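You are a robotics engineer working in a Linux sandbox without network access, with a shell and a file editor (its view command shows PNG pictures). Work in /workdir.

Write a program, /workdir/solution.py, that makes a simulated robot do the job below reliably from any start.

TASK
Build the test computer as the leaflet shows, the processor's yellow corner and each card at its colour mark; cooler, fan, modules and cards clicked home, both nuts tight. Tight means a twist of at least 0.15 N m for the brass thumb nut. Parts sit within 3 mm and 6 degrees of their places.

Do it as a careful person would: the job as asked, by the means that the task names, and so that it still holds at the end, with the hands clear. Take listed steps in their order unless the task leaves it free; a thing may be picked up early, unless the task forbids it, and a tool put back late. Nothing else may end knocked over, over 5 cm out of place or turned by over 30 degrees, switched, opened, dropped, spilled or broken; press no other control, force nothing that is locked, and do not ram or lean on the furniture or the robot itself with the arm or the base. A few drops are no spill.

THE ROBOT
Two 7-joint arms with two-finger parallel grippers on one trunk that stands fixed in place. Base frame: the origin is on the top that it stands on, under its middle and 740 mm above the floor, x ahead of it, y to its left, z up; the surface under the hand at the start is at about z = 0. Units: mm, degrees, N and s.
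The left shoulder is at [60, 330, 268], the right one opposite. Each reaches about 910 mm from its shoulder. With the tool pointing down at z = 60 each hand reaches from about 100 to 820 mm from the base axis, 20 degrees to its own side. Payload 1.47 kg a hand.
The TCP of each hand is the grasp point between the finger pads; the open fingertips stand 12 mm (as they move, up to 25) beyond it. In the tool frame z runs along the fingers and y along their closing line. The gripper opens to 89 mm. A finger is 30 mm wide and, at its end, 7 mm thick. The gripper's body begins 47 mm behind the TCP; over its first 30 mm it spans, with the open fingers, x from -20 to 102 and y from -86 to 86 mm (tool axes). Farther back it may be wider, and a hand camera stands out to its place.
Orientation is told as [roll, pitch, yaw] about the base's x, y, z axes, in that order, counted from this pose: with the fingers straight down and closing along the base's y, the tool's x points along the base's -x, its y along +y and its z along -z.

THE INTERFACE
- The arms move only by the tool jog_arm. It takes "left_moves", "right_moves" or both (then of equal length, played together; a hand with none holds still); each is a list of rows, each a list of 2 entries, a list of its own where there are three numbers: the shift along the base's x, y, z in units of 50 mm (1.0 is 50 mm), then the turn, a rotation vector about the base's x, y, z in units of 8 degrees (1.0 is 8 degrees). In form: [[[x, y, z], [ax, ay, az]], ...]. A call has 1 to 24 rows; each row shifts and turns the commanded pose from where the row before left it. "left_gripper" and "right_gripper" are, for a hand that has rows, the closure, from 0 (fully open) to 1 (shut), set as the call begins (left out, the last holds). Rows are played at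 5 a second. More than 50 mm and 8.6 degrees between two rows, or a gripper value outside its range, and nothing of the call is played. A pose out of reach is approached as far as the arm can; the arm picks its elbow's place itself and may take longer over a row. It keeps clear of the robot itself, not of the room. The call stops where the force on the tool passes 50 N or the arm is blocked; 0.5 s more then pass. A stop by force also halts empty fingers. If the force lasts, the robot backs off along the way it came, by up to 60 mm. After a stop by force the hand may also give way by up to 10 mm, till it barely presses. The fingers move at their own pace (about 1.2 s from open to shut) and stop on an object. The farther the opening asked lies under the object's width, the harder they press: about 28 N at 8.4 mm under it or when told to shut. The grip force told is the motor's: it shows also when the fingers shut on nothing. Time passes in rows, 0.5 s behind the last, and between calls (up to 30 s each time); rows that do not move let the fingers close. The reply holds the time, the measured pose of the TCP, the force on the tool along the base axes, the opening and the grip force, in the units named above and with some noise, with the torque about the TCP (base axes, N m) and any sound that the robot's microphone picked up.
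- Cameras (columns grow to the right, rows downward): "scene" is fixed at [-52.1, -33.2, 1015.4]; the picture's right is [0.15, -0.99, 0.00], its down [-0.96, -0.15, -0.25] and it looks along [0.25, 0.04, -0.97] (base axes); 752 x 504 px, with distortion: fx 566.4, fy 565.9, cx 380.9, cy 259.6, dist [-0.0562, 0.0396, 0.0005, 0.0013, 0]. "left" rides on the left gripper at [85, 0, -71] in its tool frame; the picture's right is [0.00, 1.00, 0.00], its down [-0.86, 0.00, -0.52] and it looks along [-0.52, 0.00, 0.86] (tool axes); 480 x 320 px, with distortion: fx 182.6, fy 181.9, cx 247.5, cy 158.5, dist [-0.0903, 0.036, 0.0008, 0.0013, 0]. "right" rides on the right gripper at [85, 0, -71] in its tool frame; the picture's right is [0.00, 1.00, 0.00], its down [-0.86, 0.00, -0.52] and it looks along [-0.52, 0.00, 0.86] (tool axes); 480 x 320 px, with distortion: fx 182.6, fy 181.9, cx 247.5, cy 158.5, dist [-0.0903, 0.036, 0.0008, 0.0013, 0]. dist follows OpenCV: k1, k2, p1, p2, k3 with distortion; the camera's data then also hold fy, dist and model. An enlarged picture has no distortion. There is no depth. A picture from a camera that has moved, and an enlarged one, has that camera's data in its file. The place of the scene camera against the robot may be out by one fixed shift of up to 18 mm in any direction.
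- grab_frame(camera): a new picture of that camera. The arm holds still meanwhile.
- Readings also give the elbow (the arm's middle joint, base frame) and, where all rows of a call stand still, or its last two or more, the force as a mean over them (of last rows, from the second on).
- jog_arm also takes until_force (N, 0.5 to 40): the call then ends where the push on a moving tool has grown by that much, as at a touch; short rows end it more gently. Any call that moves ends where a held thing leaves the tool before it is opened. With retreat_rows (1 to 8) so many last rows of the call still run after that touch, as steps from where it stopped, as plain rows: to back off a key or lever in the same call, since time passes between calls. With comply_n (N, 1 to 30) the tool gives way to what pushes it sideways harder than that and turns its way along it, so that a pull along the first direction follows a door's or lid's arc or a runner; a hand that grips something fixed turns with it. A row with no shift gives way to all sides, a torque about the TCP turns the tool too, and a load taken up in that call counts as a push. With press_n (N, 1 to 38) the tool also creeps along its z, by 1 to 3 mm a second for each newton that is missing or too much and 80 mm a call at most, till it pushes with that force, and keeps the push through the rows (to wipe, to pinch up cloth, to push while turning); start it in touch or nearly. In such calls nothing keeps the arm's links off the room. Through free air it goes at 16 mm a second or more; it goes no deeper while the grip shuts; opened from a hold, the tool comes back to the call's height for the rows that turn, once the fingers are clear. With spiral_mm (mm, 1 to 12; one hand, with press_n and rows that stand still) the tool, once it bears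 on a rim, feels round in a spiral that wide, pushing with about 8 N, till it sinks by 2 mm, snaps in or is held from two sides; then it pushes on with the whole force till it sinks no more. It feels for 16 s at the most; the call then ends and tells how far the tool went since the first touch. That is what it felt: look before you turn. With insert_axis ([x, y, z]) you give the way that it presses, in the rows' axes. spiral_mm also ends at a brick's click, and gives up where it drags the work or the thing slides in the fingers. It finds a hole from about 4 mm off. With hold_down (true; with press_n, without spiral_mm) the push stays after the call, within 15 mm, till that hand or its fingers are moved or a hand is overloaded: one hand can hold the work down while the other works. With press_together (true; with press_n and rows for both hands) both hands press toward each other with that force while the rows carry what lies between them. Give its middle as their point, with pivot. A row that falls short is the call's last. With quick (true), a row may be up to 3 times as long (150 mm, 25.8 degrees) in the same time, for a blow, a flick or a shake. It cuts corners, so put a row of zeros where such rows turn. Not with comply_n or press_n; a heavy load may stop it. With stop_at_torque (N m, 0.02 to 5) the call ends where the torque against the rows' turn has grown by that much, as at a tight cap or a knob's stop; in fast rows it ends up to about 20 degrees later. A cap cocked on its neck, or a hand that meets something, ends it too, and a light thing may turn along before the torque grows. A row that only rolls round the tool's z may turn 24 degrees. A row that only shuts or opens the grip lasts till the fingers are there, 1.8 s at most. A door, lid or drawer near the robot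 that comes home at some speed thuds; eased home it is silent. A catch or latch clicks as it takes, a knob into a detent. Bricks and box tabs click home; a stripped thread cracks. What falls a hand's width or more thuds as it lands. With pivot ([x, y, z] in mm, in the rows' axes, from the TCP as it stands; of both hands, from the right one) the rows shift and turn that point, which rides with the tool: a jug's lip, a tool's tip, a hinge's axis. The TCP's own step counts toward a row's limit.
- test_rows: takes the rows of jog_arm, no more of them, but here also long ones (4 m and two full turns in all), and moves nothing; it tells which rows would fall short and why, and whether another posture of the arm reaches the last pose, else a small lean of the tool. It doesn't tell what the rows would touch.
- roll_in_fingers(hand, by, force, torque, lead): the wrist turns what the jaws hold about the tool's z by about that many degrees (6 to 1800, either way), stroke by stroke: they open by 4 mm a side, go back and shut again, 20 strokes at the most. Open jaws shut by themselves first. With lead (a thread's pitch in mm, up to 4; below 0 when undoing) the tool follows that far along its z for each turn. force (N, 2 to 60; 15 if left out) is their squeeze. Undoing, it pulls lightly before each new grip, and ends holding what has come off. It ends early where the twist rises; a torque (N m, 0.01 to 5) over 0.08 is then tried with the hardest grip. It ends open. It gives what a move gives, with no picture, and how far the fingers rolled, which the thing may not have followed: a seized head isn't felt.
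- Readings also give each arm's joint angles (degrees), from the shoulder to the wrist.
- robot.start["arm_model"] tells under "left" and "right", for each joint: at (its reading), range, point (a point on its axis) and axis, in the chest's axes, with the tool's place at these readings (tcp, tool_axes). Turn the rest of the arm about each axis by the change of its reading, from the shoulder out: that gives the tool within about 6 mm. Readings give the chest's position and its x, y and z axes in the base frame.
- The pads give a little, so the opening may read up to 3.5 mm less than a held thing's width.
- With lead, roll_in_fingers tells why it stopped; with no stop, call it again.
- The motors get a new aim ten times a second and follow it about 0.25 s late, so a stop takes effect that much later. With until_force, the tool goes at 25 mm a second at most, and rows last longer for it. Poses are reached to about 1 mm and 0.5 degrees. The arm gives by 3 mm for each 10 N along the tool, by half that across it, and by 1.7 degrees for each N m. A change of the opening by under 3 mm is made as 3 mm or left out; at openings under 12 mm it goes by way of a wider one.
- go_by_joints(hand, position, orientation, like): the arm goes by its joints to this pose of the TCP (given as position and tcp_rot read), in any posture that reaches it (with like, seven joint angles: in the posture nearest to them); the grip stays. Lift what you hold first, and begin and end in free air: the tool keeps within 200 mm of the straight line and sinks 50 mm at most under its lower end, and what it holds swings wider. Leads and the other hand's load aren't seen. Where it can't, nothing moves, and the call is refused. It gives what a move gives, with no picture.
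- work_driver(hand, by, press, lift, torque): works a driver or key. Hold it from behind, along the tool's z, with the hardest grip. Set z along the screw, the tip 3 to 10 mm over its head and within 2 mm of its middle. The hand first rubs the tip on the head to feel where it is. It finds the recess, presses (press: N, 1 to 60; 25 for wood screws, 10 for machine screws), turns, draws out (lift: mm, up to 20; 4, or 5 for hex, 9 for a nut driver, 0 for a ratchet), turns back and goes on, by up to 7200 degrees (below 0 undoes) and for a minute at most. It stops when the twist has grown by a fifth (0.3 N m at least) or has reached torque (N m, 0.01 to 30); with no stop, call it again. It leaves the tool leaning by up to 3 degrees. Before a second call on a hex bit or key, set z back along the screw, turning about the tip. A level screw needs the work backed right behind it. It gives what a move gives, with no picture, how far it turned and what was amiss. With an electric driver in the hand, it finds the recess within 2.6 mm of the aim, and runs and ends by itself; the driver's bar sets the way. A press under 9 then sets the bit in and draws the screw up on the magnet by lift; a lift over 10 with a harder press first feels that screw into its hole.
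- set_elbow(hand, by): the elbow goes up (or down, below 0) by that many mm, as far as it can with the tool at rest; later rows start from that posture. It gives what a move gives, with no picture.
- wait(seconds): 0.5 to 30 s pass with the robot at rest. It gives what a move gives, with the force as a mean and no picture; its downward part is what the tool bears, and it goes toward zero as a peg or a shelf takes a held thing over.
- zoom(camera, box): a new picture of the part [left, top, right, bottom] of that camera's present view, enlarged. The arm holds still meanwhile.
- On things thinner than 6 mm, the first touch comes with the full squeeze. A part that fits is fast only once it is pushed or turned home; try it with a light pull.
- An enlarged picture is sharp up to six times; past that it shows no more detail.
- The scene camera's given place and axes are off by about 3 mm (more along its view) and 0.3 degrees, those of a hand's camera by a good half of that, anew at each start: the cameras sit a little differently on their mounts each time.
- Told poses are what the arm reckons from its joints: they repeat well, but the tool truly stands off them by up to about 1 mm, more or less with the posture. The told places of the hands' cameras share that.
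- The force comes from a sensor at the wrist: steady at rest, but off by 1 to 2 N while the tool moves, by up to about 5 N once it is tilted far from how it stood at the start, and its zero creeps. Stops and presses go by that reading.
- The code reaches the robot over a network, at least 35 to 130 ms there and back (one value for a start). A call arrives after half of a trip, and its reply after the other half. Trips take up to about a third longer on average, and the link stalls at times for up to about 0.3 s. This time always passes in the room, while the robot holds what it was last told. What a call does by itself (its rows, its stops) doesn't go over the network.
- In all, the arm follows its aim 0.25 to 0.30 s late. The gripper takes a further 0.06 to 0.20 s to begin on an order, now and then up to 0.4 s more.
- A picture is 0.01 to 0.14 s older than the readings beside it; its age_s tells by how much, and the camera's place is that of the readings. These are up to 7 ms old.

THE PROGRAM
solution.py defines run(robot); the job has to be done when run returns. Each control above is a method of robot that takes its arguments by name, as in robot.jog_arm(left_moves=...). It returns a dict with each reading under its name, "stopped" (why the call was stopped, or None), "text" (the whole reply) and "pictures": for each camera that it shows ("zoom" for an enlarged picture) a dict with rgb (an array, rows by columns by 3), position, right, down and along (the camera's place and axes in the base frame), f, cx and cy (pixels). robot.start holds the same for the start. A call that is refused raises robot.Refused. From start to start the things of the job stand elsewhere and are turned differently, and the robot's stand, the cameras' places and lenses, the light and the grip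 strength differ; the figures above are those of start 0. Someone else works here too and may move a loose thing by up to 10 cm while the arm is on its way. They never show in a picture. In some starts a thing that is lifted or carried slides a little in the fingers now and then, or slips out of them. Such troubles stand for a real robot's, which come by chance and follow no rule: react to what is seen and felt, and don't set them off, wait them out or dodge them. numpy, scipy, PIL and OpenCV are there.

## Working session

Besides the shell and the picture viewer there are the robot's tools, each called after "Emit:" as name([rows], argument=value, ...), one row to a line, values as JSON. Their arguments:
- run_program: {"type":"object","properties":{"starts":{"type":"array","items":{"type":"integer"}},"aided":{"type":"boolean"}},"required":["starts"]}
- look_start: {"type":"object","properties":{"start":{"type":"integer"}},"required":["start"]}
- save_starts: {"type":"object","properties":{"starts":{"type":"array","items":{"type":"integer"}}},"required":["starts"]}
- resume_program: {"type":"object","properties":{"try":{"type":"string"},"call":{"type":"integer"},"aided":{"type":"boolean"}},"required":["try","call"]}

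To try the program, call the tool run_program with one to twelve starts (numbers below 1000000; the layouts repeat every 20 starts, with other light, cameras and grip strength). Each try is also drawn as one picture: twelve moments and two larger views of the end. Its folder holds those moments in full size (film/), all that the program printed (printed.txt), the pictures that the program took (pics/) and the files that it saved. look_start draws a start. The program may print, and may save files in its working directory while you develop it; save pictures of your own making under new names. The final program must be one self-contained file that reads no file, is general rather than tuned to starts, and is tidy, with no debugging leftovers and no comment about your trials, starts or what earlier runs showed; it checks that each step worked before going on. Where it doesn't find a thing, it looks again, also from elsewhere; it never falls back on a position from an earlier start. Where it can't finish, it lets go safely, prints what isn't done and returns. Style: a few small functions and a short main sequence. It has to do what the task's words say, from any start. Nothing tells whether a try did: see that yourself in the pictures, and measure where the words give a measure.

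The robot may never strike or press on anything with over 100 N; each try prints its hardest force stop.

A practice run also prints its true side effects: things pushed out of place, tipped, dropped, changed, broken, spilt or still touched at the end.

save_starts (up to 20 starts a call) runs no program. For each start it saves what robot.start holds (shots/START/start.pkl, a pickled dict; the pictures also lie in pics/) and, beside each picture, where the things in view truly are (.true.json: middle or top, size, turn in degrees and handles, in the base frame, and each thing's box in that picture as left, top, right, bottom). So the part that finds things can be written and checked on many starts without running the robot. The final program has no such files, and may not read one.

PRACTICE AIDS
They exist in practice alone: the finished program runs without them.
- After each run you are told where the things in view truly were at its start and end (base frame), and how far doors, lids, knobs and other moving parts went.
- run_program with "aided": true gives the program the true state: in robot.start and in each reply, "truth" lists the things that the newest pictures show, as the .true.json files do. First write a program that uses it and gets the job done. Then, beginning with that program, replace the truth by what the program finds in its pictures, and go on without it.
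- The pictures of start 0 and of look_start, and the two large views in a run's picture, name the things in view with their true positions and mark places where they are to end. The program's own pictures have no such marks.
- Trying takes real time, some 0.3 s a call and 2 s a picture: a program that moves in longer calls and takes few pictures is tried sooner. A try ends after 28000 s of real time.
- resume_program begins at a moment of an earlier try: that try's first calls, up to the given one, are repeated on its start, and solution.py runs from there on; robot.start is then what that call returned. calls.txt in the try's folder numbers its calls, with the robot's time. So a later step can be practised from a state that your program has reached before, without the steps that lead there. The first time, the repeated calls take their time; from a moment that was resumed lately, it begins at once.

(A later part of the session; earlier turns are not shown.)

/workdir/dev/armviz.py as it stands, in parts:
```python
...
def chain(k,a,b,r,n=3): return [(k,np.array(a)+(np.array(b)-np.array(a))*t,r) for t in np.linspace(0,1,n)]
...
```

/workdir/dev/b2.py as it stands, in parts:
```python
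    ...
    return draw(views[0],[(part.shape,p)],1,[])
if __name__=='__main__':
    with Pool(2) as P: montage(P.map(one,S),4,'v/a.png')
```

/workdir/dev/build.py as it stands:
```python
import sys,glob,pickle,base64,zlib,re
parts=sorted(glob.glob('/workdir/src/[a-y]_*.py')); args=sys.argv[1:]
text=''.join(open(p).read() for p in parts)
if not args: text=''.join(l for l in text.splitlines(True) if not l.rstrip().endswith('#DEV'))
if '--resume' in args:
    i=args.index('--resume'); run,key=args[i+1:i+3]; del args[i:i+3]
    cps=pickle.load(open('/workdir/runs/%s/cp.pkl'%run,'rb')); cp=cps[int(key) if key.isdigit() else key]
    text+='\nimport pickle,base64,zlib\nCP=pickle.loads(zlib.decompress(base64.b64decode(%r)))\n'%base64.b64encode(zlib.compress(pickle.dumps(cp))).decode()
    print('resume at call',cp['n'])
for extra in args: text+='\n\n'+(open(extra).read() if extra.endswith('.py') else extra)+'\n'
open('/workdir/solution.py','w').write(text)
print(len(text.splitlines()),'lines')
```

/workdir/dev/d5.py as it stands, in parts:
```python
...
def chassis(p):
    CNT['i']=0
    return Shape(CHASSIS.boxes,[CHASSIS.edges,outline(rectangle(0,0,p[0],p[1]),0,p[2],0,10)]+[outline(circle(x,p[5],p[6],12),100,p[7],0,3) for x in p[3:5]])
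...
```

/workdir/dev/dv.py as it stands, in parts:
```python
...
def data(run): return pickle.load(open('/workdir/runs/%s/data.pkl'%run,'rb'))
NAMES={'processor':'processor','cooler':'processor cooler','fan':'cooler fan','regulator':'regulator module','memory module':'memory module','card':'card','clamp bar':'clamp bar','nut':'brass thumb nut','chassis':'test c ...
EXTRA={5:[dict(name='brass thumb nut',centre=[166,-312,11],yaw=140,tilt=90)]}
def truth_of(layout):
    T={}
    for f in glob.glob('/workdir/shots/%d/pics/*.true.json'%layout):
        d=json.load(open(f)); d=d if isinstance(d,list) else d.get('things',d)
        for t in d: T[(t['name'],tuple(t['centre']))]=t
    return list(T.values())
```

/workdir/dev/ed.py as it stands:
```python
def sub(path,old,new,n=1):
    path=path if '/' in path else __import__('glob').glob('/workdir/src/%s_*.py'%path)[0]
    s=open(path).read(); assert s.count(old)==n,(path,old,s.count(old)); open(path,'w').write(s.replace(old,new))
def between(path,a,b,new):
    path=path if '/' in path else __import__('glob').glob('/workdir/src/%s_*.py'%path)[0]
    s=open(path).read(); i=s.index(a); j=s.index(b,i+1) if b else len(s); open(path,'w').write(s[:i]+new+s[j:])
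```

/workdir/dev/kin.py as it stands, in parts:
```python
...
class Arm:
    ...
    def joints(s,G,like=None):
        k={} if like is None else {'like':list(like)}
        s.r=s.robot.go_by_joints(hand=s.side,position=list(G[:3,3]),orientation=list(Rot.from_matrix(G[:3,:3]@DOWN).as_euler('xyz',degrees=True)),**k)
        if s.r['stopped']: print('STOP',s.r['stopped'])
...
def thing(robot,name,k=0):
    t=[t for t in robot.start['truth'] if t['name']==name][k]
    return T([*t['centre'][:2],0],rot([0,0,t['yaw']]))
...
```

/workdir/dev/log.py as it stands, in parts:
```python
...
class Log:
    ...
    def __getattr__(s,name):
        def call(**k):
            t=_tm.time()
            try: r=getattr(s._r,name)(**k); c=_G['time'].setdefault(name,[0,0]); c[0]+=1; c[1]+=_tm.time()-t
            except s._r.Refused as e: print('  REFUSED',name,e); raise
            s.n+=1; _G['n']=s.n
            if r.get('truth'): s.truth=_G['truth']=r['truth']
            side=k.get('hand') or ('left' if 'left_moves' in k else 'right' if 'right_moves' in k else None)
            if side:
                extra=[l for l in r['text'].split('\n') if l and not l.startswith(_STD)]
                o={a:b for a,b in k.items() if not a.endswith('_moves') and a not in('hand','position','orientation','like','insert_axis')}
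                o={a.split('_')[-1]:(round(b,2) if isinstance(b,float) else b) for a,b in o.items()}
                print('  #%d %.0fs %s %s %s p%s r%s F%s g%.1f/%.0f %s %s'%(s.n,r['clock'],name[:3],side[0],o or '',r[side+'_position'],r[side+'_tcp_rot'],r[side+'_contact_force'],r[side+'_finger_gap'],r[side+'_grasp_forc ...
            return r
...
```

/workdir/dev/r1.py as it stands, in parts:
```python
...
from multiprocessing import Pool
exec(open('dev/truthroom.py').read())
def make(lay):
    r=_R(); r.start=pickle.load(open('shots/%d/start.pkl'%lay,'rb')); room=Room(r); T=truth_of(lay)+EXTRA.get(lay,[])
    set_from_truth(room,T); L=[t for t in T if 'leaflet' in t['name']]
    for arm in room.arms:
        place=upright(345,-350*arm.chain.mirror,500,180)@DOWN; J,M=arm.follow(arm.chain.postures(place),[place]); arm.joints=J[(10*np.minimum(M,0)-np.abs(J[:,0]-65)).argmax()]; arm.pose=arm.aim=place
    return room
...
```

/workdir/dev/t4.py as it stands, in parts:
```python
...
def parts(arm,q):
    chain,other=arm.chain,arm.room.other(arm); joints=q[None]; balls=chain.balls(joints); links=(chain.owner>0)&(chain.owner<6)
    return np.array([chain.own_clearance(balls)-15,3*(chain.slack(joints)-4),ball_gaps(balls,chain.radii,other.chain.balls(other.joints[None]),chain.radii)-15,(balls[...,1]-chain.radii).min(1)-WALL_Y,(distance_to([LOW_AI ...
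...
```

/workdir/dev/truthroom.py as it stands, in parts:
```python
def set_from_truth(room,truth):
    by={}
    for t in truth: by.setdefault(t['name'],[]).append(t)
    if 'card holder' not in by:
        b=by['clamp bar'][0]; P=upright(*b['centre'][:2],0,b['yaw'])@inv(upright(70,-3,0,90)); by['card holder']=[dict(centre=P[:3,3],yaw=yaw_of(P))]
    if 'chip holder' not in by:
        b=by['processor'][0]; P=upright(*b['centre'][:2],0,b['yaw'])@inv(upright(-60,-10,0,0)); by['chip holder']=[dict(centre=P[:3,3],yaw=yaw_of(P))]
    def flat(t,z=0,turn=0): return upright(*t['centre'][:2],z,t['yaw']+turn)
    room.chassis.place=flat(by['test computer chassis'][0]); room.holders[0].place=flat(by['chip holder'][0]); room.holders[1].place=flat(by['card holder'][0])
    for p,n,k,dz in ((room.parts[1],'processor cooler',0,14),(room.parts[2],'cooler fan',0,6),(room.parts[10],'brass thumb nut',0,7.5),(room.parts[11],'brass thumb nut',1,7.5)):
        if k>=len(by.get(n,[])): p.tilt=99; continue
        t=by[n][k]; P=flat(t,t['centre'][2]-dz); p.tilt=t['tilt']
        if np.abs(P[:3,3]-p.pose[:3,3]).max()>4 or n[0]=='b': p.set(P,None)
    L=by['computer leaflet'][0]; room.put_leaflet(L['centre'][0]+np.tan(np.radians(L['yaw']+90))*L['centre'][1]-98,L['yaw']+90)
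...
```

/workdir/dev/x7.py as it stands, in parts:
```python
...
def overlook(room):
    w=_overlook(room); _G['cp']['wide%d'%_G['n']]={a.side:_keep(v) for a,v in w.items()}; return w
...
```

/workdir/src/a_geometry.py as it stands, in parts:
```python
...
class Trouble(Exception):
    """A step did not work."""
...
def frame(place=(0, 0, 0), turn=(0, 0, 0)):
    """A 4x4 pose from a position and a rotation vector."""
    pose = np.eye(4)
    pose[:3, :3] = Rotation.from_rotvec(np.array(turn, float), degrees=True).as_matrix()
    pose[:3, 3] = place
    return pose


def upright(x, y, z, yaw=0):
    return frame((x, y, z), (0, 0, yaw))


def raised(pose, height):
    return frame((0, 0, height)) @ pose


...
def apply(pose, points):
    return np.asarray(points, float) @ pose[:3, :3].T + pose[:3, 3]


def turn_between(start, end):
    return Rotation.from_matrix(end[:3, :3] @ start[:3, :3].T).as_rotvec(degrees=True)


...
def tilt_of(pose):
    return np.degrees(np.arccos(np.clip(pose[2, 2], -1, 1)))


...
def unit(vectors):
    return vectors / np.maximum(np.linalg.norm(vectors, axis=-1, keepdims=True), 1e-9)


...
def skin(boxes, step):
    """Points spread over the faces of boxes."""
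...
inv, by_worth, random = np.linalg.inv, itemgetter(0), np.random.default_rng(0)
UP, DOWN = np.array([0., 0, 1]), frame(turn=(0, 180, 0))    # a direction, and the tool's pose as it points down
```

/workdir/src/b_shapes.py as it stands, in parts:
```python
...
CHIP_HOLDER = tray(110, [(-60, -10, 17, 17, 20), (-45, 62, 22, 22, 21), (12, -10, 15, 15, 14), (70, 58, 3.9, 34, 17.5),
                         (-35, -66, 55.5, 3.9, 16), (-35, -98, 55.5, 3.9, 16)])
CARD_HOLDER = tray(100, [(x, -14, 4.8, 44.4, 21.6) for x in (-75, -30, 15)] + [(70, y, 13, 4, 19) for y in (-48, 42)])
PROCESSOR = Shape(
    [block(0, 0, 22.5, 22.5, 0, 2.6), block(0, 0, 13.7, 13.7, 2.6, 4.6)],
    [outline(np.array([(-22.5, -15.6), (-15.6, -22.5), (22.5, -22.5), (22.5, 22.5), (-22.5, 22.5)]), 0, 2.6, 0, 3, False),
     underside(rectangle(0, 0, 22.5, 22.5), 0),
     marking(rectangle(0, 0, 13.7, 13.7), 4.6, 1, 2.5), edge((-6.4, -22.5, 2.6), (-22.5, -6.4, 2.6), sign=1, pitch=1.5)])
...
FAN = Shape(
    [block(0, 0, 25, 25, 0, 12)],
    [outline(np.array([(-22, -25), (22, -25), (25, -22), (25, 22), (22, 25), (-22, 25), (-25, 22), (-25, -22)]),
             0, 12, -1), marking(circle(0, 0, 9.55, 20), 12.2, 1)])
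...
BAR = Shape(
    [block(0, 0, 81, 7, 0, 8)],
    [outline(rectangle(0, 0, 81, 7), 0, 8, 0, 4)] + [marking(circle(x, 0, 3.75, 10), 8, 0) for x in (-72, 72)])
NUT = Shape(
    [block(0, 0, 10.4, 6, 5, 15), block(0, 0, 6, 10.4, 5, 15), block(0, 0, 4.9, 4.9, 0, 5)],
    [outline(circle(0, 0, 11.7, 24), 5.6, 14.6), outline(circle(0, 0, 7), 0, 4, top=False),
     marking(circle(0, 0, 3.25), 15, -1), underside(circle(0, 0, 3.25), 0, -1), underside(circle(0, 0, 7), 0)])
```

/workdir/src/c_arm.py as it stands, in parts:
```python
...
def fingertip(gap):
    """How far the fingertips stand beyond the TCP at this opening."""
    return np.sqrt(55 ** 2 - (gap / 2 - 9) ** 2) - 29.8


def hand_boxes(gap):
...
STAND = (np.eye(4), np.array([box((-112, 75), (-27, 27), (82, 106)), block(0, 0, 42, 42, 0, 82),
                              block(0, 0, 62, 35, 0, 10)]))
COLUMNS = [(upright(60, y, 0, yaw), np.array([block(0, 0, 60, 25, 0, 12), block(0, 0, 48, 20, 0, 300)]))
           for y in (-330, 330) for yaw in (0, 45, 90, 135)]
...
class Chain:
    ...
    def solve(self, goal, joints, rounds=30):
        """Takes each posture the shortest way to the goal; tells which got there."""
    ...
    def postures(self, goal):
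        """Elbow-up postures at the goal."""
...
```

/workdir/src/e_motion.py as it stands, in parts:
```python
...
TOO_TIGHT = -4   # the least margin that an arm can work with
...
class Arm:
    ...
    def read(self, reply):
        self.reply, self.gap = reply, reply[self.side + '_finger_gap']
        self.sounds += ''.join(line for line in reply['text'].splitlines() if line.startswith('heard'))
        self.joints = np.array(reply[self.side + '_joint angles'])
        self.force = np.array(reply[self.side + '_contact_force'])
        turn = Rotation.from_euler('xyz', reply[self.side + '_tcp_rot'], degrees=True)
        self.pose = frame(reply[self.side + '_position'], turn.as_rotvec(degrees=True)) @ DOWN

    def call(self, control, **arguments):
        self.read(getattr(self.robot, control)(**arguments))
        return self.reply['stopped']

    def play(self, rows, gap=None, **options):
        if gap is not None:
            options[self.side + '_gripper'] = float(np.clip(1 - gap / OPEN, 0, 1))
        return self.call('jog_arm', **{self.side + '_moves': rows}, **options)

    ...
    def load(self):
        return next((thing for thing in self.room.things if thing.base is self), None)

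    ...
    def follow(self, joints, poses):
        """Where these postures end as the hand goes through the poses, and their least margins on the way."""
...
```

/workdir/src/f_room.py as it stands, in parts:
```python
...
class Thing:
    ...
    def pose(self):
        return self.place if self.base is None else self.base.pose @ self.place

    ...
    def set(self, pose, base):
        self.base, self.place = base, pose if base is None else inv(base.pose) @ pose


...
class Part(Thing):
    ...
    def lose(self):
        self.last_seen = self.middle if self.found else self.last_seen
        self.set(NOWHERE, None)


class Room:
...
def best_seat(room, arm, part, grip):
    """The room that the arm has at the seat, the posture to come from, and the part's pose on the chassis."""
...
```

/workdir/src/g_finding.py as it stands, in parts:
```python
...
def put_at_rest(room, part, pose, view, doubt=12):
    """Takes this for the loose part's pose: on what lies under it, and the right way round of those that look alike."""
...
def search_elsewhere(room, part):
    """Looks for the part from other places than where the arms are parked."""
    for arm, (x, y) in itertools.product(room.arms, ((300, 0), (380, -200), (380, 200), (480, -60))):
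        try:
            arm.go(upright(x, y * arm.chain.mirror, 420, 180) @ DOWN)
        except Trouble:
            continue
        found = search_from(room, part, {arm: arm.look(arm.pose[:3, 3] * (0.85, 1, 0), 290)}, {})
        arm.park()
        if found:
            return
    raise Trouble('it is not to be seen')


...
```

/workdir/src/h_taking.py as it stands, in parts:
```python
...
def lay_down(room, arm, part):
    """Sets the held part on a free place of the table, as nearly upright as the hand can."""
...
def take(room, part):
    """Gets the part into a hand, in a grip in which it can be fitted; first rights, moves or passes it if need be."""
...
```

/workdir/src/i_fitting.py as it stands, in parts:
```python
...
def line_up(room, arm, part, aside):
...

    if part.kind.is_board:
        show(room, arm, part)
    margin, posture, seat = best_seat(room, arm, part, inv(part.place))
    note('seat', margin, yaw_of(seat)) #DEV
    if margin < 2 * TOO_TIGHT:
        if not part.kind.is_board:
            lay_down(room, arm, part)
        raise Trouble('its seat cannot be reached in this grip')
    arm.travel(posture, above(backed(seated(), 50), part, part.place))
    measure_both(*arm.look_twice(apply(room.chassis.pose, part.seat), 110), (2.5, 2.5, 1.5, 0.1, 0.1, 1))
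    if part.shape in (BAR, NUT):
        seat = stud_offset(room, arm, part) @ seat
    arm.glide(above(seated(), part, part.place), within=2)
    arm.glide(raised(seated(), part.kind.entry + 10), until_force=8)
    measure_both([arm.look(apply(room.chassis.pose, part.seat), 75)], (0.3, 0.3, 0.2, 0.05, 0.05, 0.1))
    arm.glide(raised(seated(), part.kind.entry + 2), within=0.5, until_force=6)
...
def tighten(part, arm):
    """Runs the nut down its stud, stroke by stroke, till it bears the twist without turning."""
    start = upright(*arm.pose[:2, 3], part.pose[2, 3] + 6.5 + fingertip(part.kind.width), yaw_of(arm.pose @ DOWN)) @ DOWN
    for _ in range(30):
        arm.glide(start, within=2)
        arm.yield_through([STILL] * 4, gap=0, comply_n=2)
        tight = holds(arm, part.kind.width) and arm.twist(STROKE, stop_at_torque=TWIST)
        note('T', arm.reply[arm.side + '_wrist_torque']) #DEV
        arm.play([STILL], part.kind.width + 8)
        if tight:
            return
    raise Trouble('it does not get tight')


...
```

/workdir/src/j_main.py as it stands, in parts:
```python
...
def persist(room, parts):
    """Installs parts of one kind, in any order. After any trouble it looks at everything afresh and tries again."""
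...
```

```bash
cd /workdir && cat > dev/mock.py <<'EOF'
"""Own MuJoCo stand-in: one loose part, fixed surroundings, floating hands, truth+noise for vision."""
import os
os.environ['OMP_NUM_THREADS']=os.environ['OPENBLAS_NUM_THREADS']='1'
from dv import *
from dv import _R
import mujoco,io,contextlib,traceback
exec(open('dev/truthroom.py').read())
cv2.setNumThreads(1)
def note(*a): print('  *',*[np.round(x,1) if isinstance(x,(float,np.ndarray)) else x for x in a])
MASS={'processor':.03,'cooler':.1,'fan':.025,'regulator':.025,'memory module':.015,'card':.06,'clamp bar':.04,'nut':.045}
def quat(P): return Rotation.from_matrix(P[:3,:3]).as_quat(scalar_first=True)
def S(a): return ' '.join('%.6g'%x for x in a)
def geoms(boxes,extra=''): return ''.join('<geom type="box" pos="%s" size="%s" %s/>'%(S(b[:3]/1e3),S(b[3:]/1e3),extra) for b in boxes)
def slotted(boxes,test,mouth,floor):
    out=[]
    for b in boxes:
        if not test(b): out.append(b); continue
        k=int(b[4]<b[3])
        for s in(-1,1):
            c=b.copy(); c[3+k]=(b[3+k]-mouth)/2; c[k]+=s*(mouth+c[3+k]); out.append(c)
        c=b.copy(); lo=b[2]-b[5]; c[2]=(lo+floor)/2; c[5]=(floor-lo)/2; out.append(c)
    return out
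def real_boxes(t):
    if t.shape is CHIP_HOLDER: return slotted(t.shape.boxes,lambda b:abs(min(b[3:5])-3.9)<.01,1.2,12.2)
    if t.shape is CARD_HOLDER: return slotted(t.shape.boxes,lambda b:abs(b[3]-4.8)<.01,1.3,14.2)
    return t.shape.boxes
def part_geoms(p,extra=''):
    if p.shape is NUT: return '<geom type="cylinder" pos="0 0 .01" size=".012 .005" %s/><geom type="cylinder" pos="0 0 .0025" size=".007 .0025" %s/>'%(extra,extra)
    return geoms(p.shape.boxes,extra)
_y=np.linspace(0,44.5,30); POLY=np.polyfit(_y/1e3,(fingertip(2*_y)-fingertip(0))/1e3,4)[::-1]
def xml(room,part):
    w='<geom name="table" type="plane" size="2 2 .1" contype="1" conaffinity="6"/>'
    fixed=[(t.name,t.pose,part_geoms(t,'contype="1" conaffinity="6"') if isinstance(t,Part) else geoms(real_boxes(t),'contype="1" conaffinity="6"')) for t in room.things if t is not part and t.found]
    fixed+=[('column',P,geoms(B,'contype="1" conaffinity="6"')) for P,B in COLUMNS]+[('stand',STAND[0],geoms(STAND[1],'contype="1" conaffinity="6"')),('leaflet',room.leaflet[0],geoms(room.leaflet[1],'contype="1" conaffinity="6"'))]
    for k,(n,P,g) in enumerate(fixed): w+='<body name="%s#%d" pos="%s" quat="%s">%s</body>'%(n,k,S(P[:3,3]/1e3),S(quat(P)),g)
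    vol=7e-6*1e0 if False else (np.prod(2*part.shape.boxes[:,3:]/1e3,1).sum() if part.shape is not NUT else 5.3e-6)
    w+='<body name="part"><freejoint/>%s</body>'%part_geoms(part,'contype="2" conaffinity="5" density="%g" %s'%(MASS[part.name]/vol,'condim="6" friction=".6 .002 .0003"' if part.shape is NUT else ''))
    eq=act=''; B=hand_boxes(0); H='contype="4" conaffinity="3" density="0"'
    for s in 'right','left':
        w+='<body name="%s" gravcomp="1"><inertial pos="0 0 0" mass="1" diaginertia=".005 .005 .005"/>'%s
        for a,k in zip(('1 0 0','0 1 0','0 0 1'),(6000,6000,3500)): w+='<joint type="slide" axis="%s" stiffness="%d" damping="150"/>'%(a,k)
        w+='<joint type="ball" stiffness="34" damping="1"/>'+geoms(B[10:],H)
        for f,sg in enumerate((-1,1)):
            w+='<body name="%s%d" gravcomp="1"><inertial pos="0 0 0" mass=".1" diaginertia="1e-4 1e-4 1e-4"/><joint name="%sy%d" type="slide" axis="0 %d 0" damping="60" range="0 .0445" limited="true" solreflimit=".002 1"/><joint name="%sz%d" type="slide" axis="0 0 1" damping="5"/>'%(s,f,s,f,sg,s,f)
            FB=B[5*f:5*f+5].copy(); FB[0,3]=15
            w+=geoms(FB[:1],H+' condim="4" friction=".9 .005 .0001"')+geoms(FB[1:],H)+'</body>'
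            eq+='<joint joint1="%sz%d" joint2="%sy%d" polycoef="%s" solref=".002 1" solimp=".99 .999 .001"/>'%(s,f,s,f,S(POLY))
            act+='<position joint="%sy%d" kp="6700" forcerange="-28 28"/>'%(s,f)
        eq+='<joint joint1="%sy0" joint2="%sy1" solref=".002 1" solimp=".99 .999 .001"/>'%(s,s); w+='</body>'
    return '<mujoco><option timestep=".0005" integrator="implicitfast" cone="elliptic" impratio="10"/><default><geom friction=".6 .002 .0001" solref=".002 1" solimp=".98 .995 .001"/></default><worldbody>%s</worldbody><equality>%s</equality><actuator>%s</actuator></mujoco>'%(w,eq,act)
class Fake:
    class Refused(Exception): pass
    def __init__(s,lay): s.start=pickle.load(open('shots/%d/start.pkl'%lay,'rb')); s.calls=s.pics=0; s.hits={}
    def build(s,room,part):
        s.room,s.part=room,part; s.m=mujoco.MjModel.from_xml_string(xml(room,part)); s.d=mujoco.MjData(s.m)
        s.q={'right':7,'left':18}; s.v={'right':6,'left':16}; s.aim={}; s.want={}; s.cmd={}; s.J={}
        for a in room.arms:
            s.J[a.side]=a.joints.copy(); s.put(a.side,a.pose); s.want[a.side]=s.cmd[a.side]=89.; s.d.qpos[s.q[a.side]+7:][:4]=[.0445,(fingertip(89)-fingertip(0))/1e3]*2
    def spring(s,side,P): s.aim[side]=P; s.m.qpos_spring[s.q[side]:][:7]=np.r_[P[:3,3]/1e3,quat(P)]
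    def put(s,side,P): s.spring(side,P); s.d.qpos[s.q[side]:][:7]=s.m.qpos_spring[s.q[side]:][:7]
    def at(s,k):
        P=frame(s.d.qpos[k:k+3]*1e3); P[:3,:3]=Rotation.from_quat(s.d.qpos[k+3:k+7],scalar_first=True).as_matrix(); return P
    def true(s): return s.at(0)
    def set_true(s,P): s.d.qpos[:7]=np.r_[P[:3,3]/1e3,quat(P)]
    def gap(s,side): return 2e3*s.d.qpos[s.q[side]+7]
    def force(s,side): return s.d.qfrc_constraint[s.v[side]:][:3].copy()
    def tick(s):
        for k,side in enumerate(('right','left')):
            s.cmd[side]+=np.clip(s.want[side]-s.cmd[side],-1.5,1.5); s.d.ctrl[2*k:2*k+2]=s.cmd[side]/2e3
        mujoco.mj_step(s.m,s.d,nstep=40)
    def held_by(s,side):
        b={s.m.body(side+'0').id,s.m.body(side+'1').id}; pid=s.m.body('part').id; c=s.m.geom_bodyid[s.d.contact.geom]
        return b<=set(c[(c==pid).any(1)].ravel())
    def watch(s):
        for k,c in enumerate(s.m.geom_bodyid[s.d.contact.geom]):
            n=[s.m.body(i).name for i in c]
            if '#' in n[0] or '#' in n[1]:
                f=np.zeros(6); mujoco.mj_contactForce(s.m,s.d,k,f); t=[x for x in n if '#' in x][0].split('#')[0]
                h=np.linalg.norm((s.d.contact.frame[k].reshape(3,3).T@f[:3])[:2])
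                if h>2: s.hits[t]=max(s.hits.get(t,0),round(h))
    def reply(s,stopped=None):
        s.calls+=1; r=dict(stopped=stopped,text='')
        for side in s.q:
            P=s.at(s.q[side]); r.update({side+'_position':P[:3,3],side+'_tcp_rot':Rotation.from_matrix((P@DOWN)[:3,:3]).as_euler('xyz',degrees=True),side+'_finger_gap':s.gap(side),side+'_joint angles':s.J[side],side+'_contact_force':s.force(side),side+'_wrist_torque':np.zeros(3)})
        return r
    def wait(s,seconds):
        for _ in range(int(seconds*50)): s.tick()
        return s.reply()
    def jog_arm(s,until_force=None,**k):
        side='left' if 'left_moves' in k else 'right'; g=k.get(side+'_gripper'); stopped=None; f0=s.force(side)
        if g is not None: s.want[side]=89*(1-g)-8.4*(g==1)
        for shift,turn in k[side+'_moves']:
            shift,turn=np.array(shift)*50,np.array(turn)*8; n=10 if not until_force else max(10,int(np.linalg.norm(shift)/.5))
            assert np.linalg.norm(shift)<=50.01 and np.linalg.norm(turn)<8.7
            for _ in range(n):
                P=s.aim[side].copy(); P[:3,:3]=frame(turn=turn/n)[:3,:3]@P[:3,:3]; P[:3,3]+=shift/n
                if k.get('press_n'): P[:3,3]+=P[:3,2]*.04*(k['press_n']+(s.force(side)-f0)@P[:3,2])
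                s.spring(side,P); s.tick(); F=np.linalg.norm(s.force(side)-f0)
                if F>50 or until_force and F>until_force and shift.any(): stopped='force %.0f'%F; break
            s.watch()
            if stopped: s.spring(side,s.at(s.q[side])); break
        for _ in range(12): s.tick()
        arm=s.room.arms[side=='left']; s.J[side]=arm.chain.solve(s.aim[side],s.J[side][None],10)[0][0]
        if s.film is not None: s.film.append((s.true(),[(s.at(s.q[h]),s.gap(h)) for h in s.q]))
        return s.reply(stopped)
    film=None
    def go_by_joints(s,hand,position,orientation,like):
        P=frame(position,Rotation.from_euler('xyz',orientation,degrees=True).as_rotvec(degrees=True))@DOWN
        if s.held_by(hand): s.set_true(P@inv(s.at(s.q[hand]))@s.true())
        s.put(hand,P); s.J[hand]=np.array(like)
        for _ in range(10): s.tick()
        return s.reply()
RNG=np.random.default_rng(0)
def noisy(part,P,mm,deg): c=frame(part.shape.middle); return P@c@frame(RNG.normal(size=3)*mm,RNG.normal(size=3)*deg)@inv(c)
class Dummy:
    def __init__(s,eye): s.eye=eye
def _look(arm,point,span): arm.robot.pics+=1; return Dummy((arm.pose@arm.mount)[:3,3])
Arm.look=_look
if not os.environ.get('ROUTE'): Arm.route=lambda arm,posture:[posture]
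def twin(part,P,belief):
    alts=[P]
    if part.shape is BAR: alts+=[P@frame((0,0,8),(180,0,0))]
    if part.shape is NUT: alts=[P@upright(0,0,0,y) for y in range(0,360,3)]
    return min(alts,key=lambda A:np.linalg.norm(turn_between(A,belief)))
def measure(room,thing,views,doubt,pivot=None):
    P=twin(thing,room.robot.true(),thing.pose)
    ok=np.linalg.norm(apply(P,thing.shape.middle)-thing.middle)<3*max(doubt[:3])+1 and np.linalg.norm(turn_between(P,thing.pose))<3*max(doubt[3:])+4
    if ok: thing.set(noisy(thing,P,.3,.7),thing.base)
    return ok
def recognise(room,part,views,place):
    P=room.robot.true()
    return .6*(np.linalg.norm(apply(P,part.shape.middle)-place)<20+part.shape.radius/2),noisy(part,P,.4,1.2)
wrong_face=lambda *a:False; yellow_corner=lambda *a:0
def search_elsewhere(room,part): raise Trouble('it is not to be seen')
def survey(room):
    overlook(room); room.robot.pics+=12; part=room.robot.part; P=room.robot.true()
    if part.base in room.arms: return
    part.lose()
    if abs(P[1,3])<560 and -60<P[0,3]<640: put_at_rest(room,part,noisy(part,P,1,2.5),Dummy(np.array([345.,350*np.sign(P[1,3]),500])))
def make(lay):
    r=Fake(lay); room=Room(r); set_from_truth(room,truth_of(lay)+EXTRA.get(lay,[]))
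    for arm in room.arms:
        place=upright(345,-350*arm.chain.mirror,500,180)@DOWN; J,M=arm.follow(arm.chain.postures(place),[place]); arm.joints=J[(10*np.minimum(M,0)-np.abs(J[:,0]-65)).argmax()]; arm.pose=arm.aim=place; arm.gap=89.
    return room
def scenario(seed):
    """seed = 1000*part + n"""
    global RNG
    RNG=np.random.default_rng(seed); k=seed//1000; lay=int(RNG.integers(20)); room=make(lay); part=room.parts[k]
    for p in room.parts[:k]: p.base,p.place=room.chassis,upright(*p.seat,p.kind.seat_yaws[0])@frame((0,0,-1.5*(p.shape is NUT)))
    for p in room.parts[10:]:
        if p.base is None: p.place=upright(*(p.place[:2,3] if p.found else (200,-300)),0 if p.place[2,3]<6 else 10,0)
    mode=RNG.choice(['lift','way','seat'],p=(.5,.35,.15) if part.shape in(NUT,PROCESSOR,FAN) else (.75,.2,.05))
    home,seat=part.pose,room.chassis.pose@upright(*part.seat,part.kind.seat_yaws[0]); top=143-part.shape.skin[:,2].min(); v=np.zeros(3)
    if mode=='lift': P=raised(home,RNG.uniform(8,110)); v[2]=.1
    elif mode=='way':
        f=RNG.uniform(0,1); xy=home[:2,3]+(seat-home)[:2,3]*f+RNG.normal(size=2)*60*f*(1-f); P=upright(*xy,top+RNG.uniform(0,60),RNG.uniform(0,360)); v[:2]=unit((seat-home)[:2,3])*RNG.uniform(0,.25)
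    else: P=raised(seat,RNG.uniform(part.kind.entry+8,max(top-seat[2,3],45)))
    r=room.robot; r.build(room,part); r.set_true(noisy(part,P,1,4)); r.d.qvel[:6]=np.r_[v+RNG.normal(size=3)*.02,RNG.normal(size=3)*1.2]
    for n in range(400):
        r.tick()
        if n>30 and np.abs(r.d.qvel[:6]).max()<.01: break
    r.d.qvel[:6]=0
    return room,part,'L%d %s'%(lay,mode)
def where(room,part):
    P=room.robot.true(); mid=apply(P,part.shape.middle); on='table'
    for t in room.things[:3]:
        l=apply(inv(t.pose),mid)
        if (np.abs(l[:2])<t.shape.boxes[0,3:5]+5).all(): on=t.name.split()[0]; mid=l
    return '%s(%.0f,%.0f,%.0f) t%.0f'%(on,*mid,tilt_of(P))
class Done(Exception): pass
def install(room,part):
    take(room,part); arm=part.base; arm.call('wait',seconds=.3); P=twin(part,room.robot.true(),part.pose); D=inv(part.pose)@P
    off,ang=np.linalg.norm(apply(D,part.shape.middle)-part.shape.middle),np.linalg.norm(turn_between(np.eye(4),D))
    if not room.robot.held_by(arm.side) or off>9 or ang>20: raise Trouble('it is not seen in the fingers %.0f %.0f'%(off,ang))
    part.set(P,arm)
    if best_seat(room,arm,part,inv(part.place))[0]<2*TOO_TIGHT:
        if not part.kind.is_board: lay_down(room,arm,part)
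        raise Trouble('its seat cannot be reached in this grip')
def trial(seed,film=False):
    global random
    random=np.random.default_rng(seed); t=time.process_time(); room,part,head=scenario(seed); start=where(room,part); out=io.StringIO(); room.robot.film=[] if film else None
    room.marks={0:0}; P0=room.robot.true(); ok=False
    with contextlib.redirect_stdout(out):
        try: survey(room); ok=persist(room,[part])
        except Exception: print(traceback.format_exc())
    r=room.robot
    res=dict(seed=seed,name=part.name,head=head,start=start,end=where(room,part),ok=ok,log=out.getvalue(),calls=r.calls,pics=r.pics,cpu=time.process_time()-t,hits=r.hits,P0=P0,P1=r.true())
    return (res,room) if film else res
def line(r): return '%5d %-4s %-9s %-30s %s c%d p%d %.0fs !%d %s %s'%(r['seed'],r['name'][:4],r['head'],r['start'],'ok ' if r['ok'] else 'BAD',r['calls'],r['pics'],r['cpu'],r['log'].count(r['name']+':'),r['hits'] or '','' if r['ok'] else r['end']+' '+r['log'].strip().split('\n')[-1][-40:])
def seeds(args):
    out=[]
    for a in args:
        if ':' in a: ks,n=a.split(':'); lo,_,hi=n.rpartition('-'); out+=[1000*int(k)+i for i in range(int(lo or 0),int(hi)) for k in ks.split(',')]
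        else: out.append(int(a))
    return out
if __name__=='__main__':
    from multiprocessing import Pool
    name=sys.argv[1]; R=[]
    with Pool(2) as P,open('v/%s.txt'%name,'w') as f:
        for r in P.imap_unordered(trial,seeds(sys.argv[2:])): R.append(r); print(line(r),file=f,flush=True); pickle.dump(R,open('v/%s.pkl'%name,'wb'))
    print(sum(r['ok'] for r in R),'of',len(R))
EOF
export PYTHONPATH=$PYTHONPATH:dev; time timeout 500 python3 dev/mock.py m0 0,1,2,3,4,6,9,10:1; cat v/m0.txt
```

```text
0 of 8
    0 proc L17 lift  chip(-59,-12,22) t0            BAD c0 p14 0s !0  chip(-59,-12,22) t0 Dummy' object has no attribute 'colours'
 1000 cool L4 lift   table(399,-142,28) t18         BAD c5 p16 1s !0  table(399,-142,28) t18 ror: 'Dummy' object has no attribute 'f'
 2000 fan  L4 way    chip(-20,-29,23) t12           BAD c5 p16 1s !0  chip(-20,-29,23) t12 ror: 'Dummy' object has no attribute 'f'
 3000 regu L15 lift  chip(43,61,15) t90             BAD c0 p14 0s !0  chip(43,61,15) t90 Dummy' object has no attribute 'colours'
 4000 memo L17 way   table(189,-132,2) t90          BAD c5 p16 1s !0  table(189,-132,2) t90 ror: 'Dummy' object has no attribute 'f'
 6000 card L15 seat  chassis(-86,18,31) t90         BAD c5 p16 1s !0  chassis(-86,18,31) t90 ror: 'Dummy' object has no attribute 'f'
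 9000 clam L13 lift  card(69,-2,23) t0              BAD c5 p16 1s !0  card(69,-2,23) t0 ror: 'Dummy' object has no attribute 'f'
10000 nut  L3 lift   table(364,-362,9) t19          BAD c5 p16 1s !0  table(364,-362,9) t19 ror: 'Dummy' object has no attribute 'f'
real	0m3.186s
user	0m5.169s
sys	0m0.165s
```

```bash
cd /workdir && python3 - <<'EOF'
import sys; sys.path.append('dev')
from ed import *
sub('dev/mock.py',"from dv import *\nfrom dv import _R\n","exec(open('dev/dv.py').read())\n")
EOF
export PYTHONPATH=$PYTHONPATH:dev; time timeout 550 python3 dev/mock.py m0 0,1,2,3,4,6,9,10:1; cat v/m0.txt
```

```text
7 of 8
    0 proc L17 lift  chip(-59,-12,22) t0            ok  c18 p20 2s !0  
 1000 cool L4 lift   table(399,-142,28) t18         ok  c18 p20 2s !0  
 2000 fan  L4 way    chip(-20,-29,23) t12           ok  c18 p20 2s !0  
 3000 regu L15 lift  chip(43,61,15) t90             ok  c33 p22 3s !0 {'chip holder': 3} 
 4000 memo L17 way   table(189,-132,2) t90          ok  c33 p22 4s !0  
 9000 clam L13 lift  card(69,-2,23) t0              ok  c18 p20 2s !0  
10000 nut  L3 lift   table(364,-362,9) t19          ok  c18 p20 2s !0  
 6000 card L15 seat  chassis(-86,18,31) t90         BAD c309 p220 61s !12 {'chassis': 5, 'memory module': 4} table(150,-19,158) t90 card: it cannot be got into a good grip
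real	1m7.459s
user	1m18.996s
sys	0m0.103s
```

```bash
cd /workdir && export PYTHONPATH=$PYTHONPATH:dev
python3 dev/build.py dev/log.py dev/x7.py; nohup nice -n 19 python3 dev/mock.py base 0,1,2,3,4,5,6,8,9,10,11:40 > v/base.out 2>&1 &
```

```text
1951 lines
```

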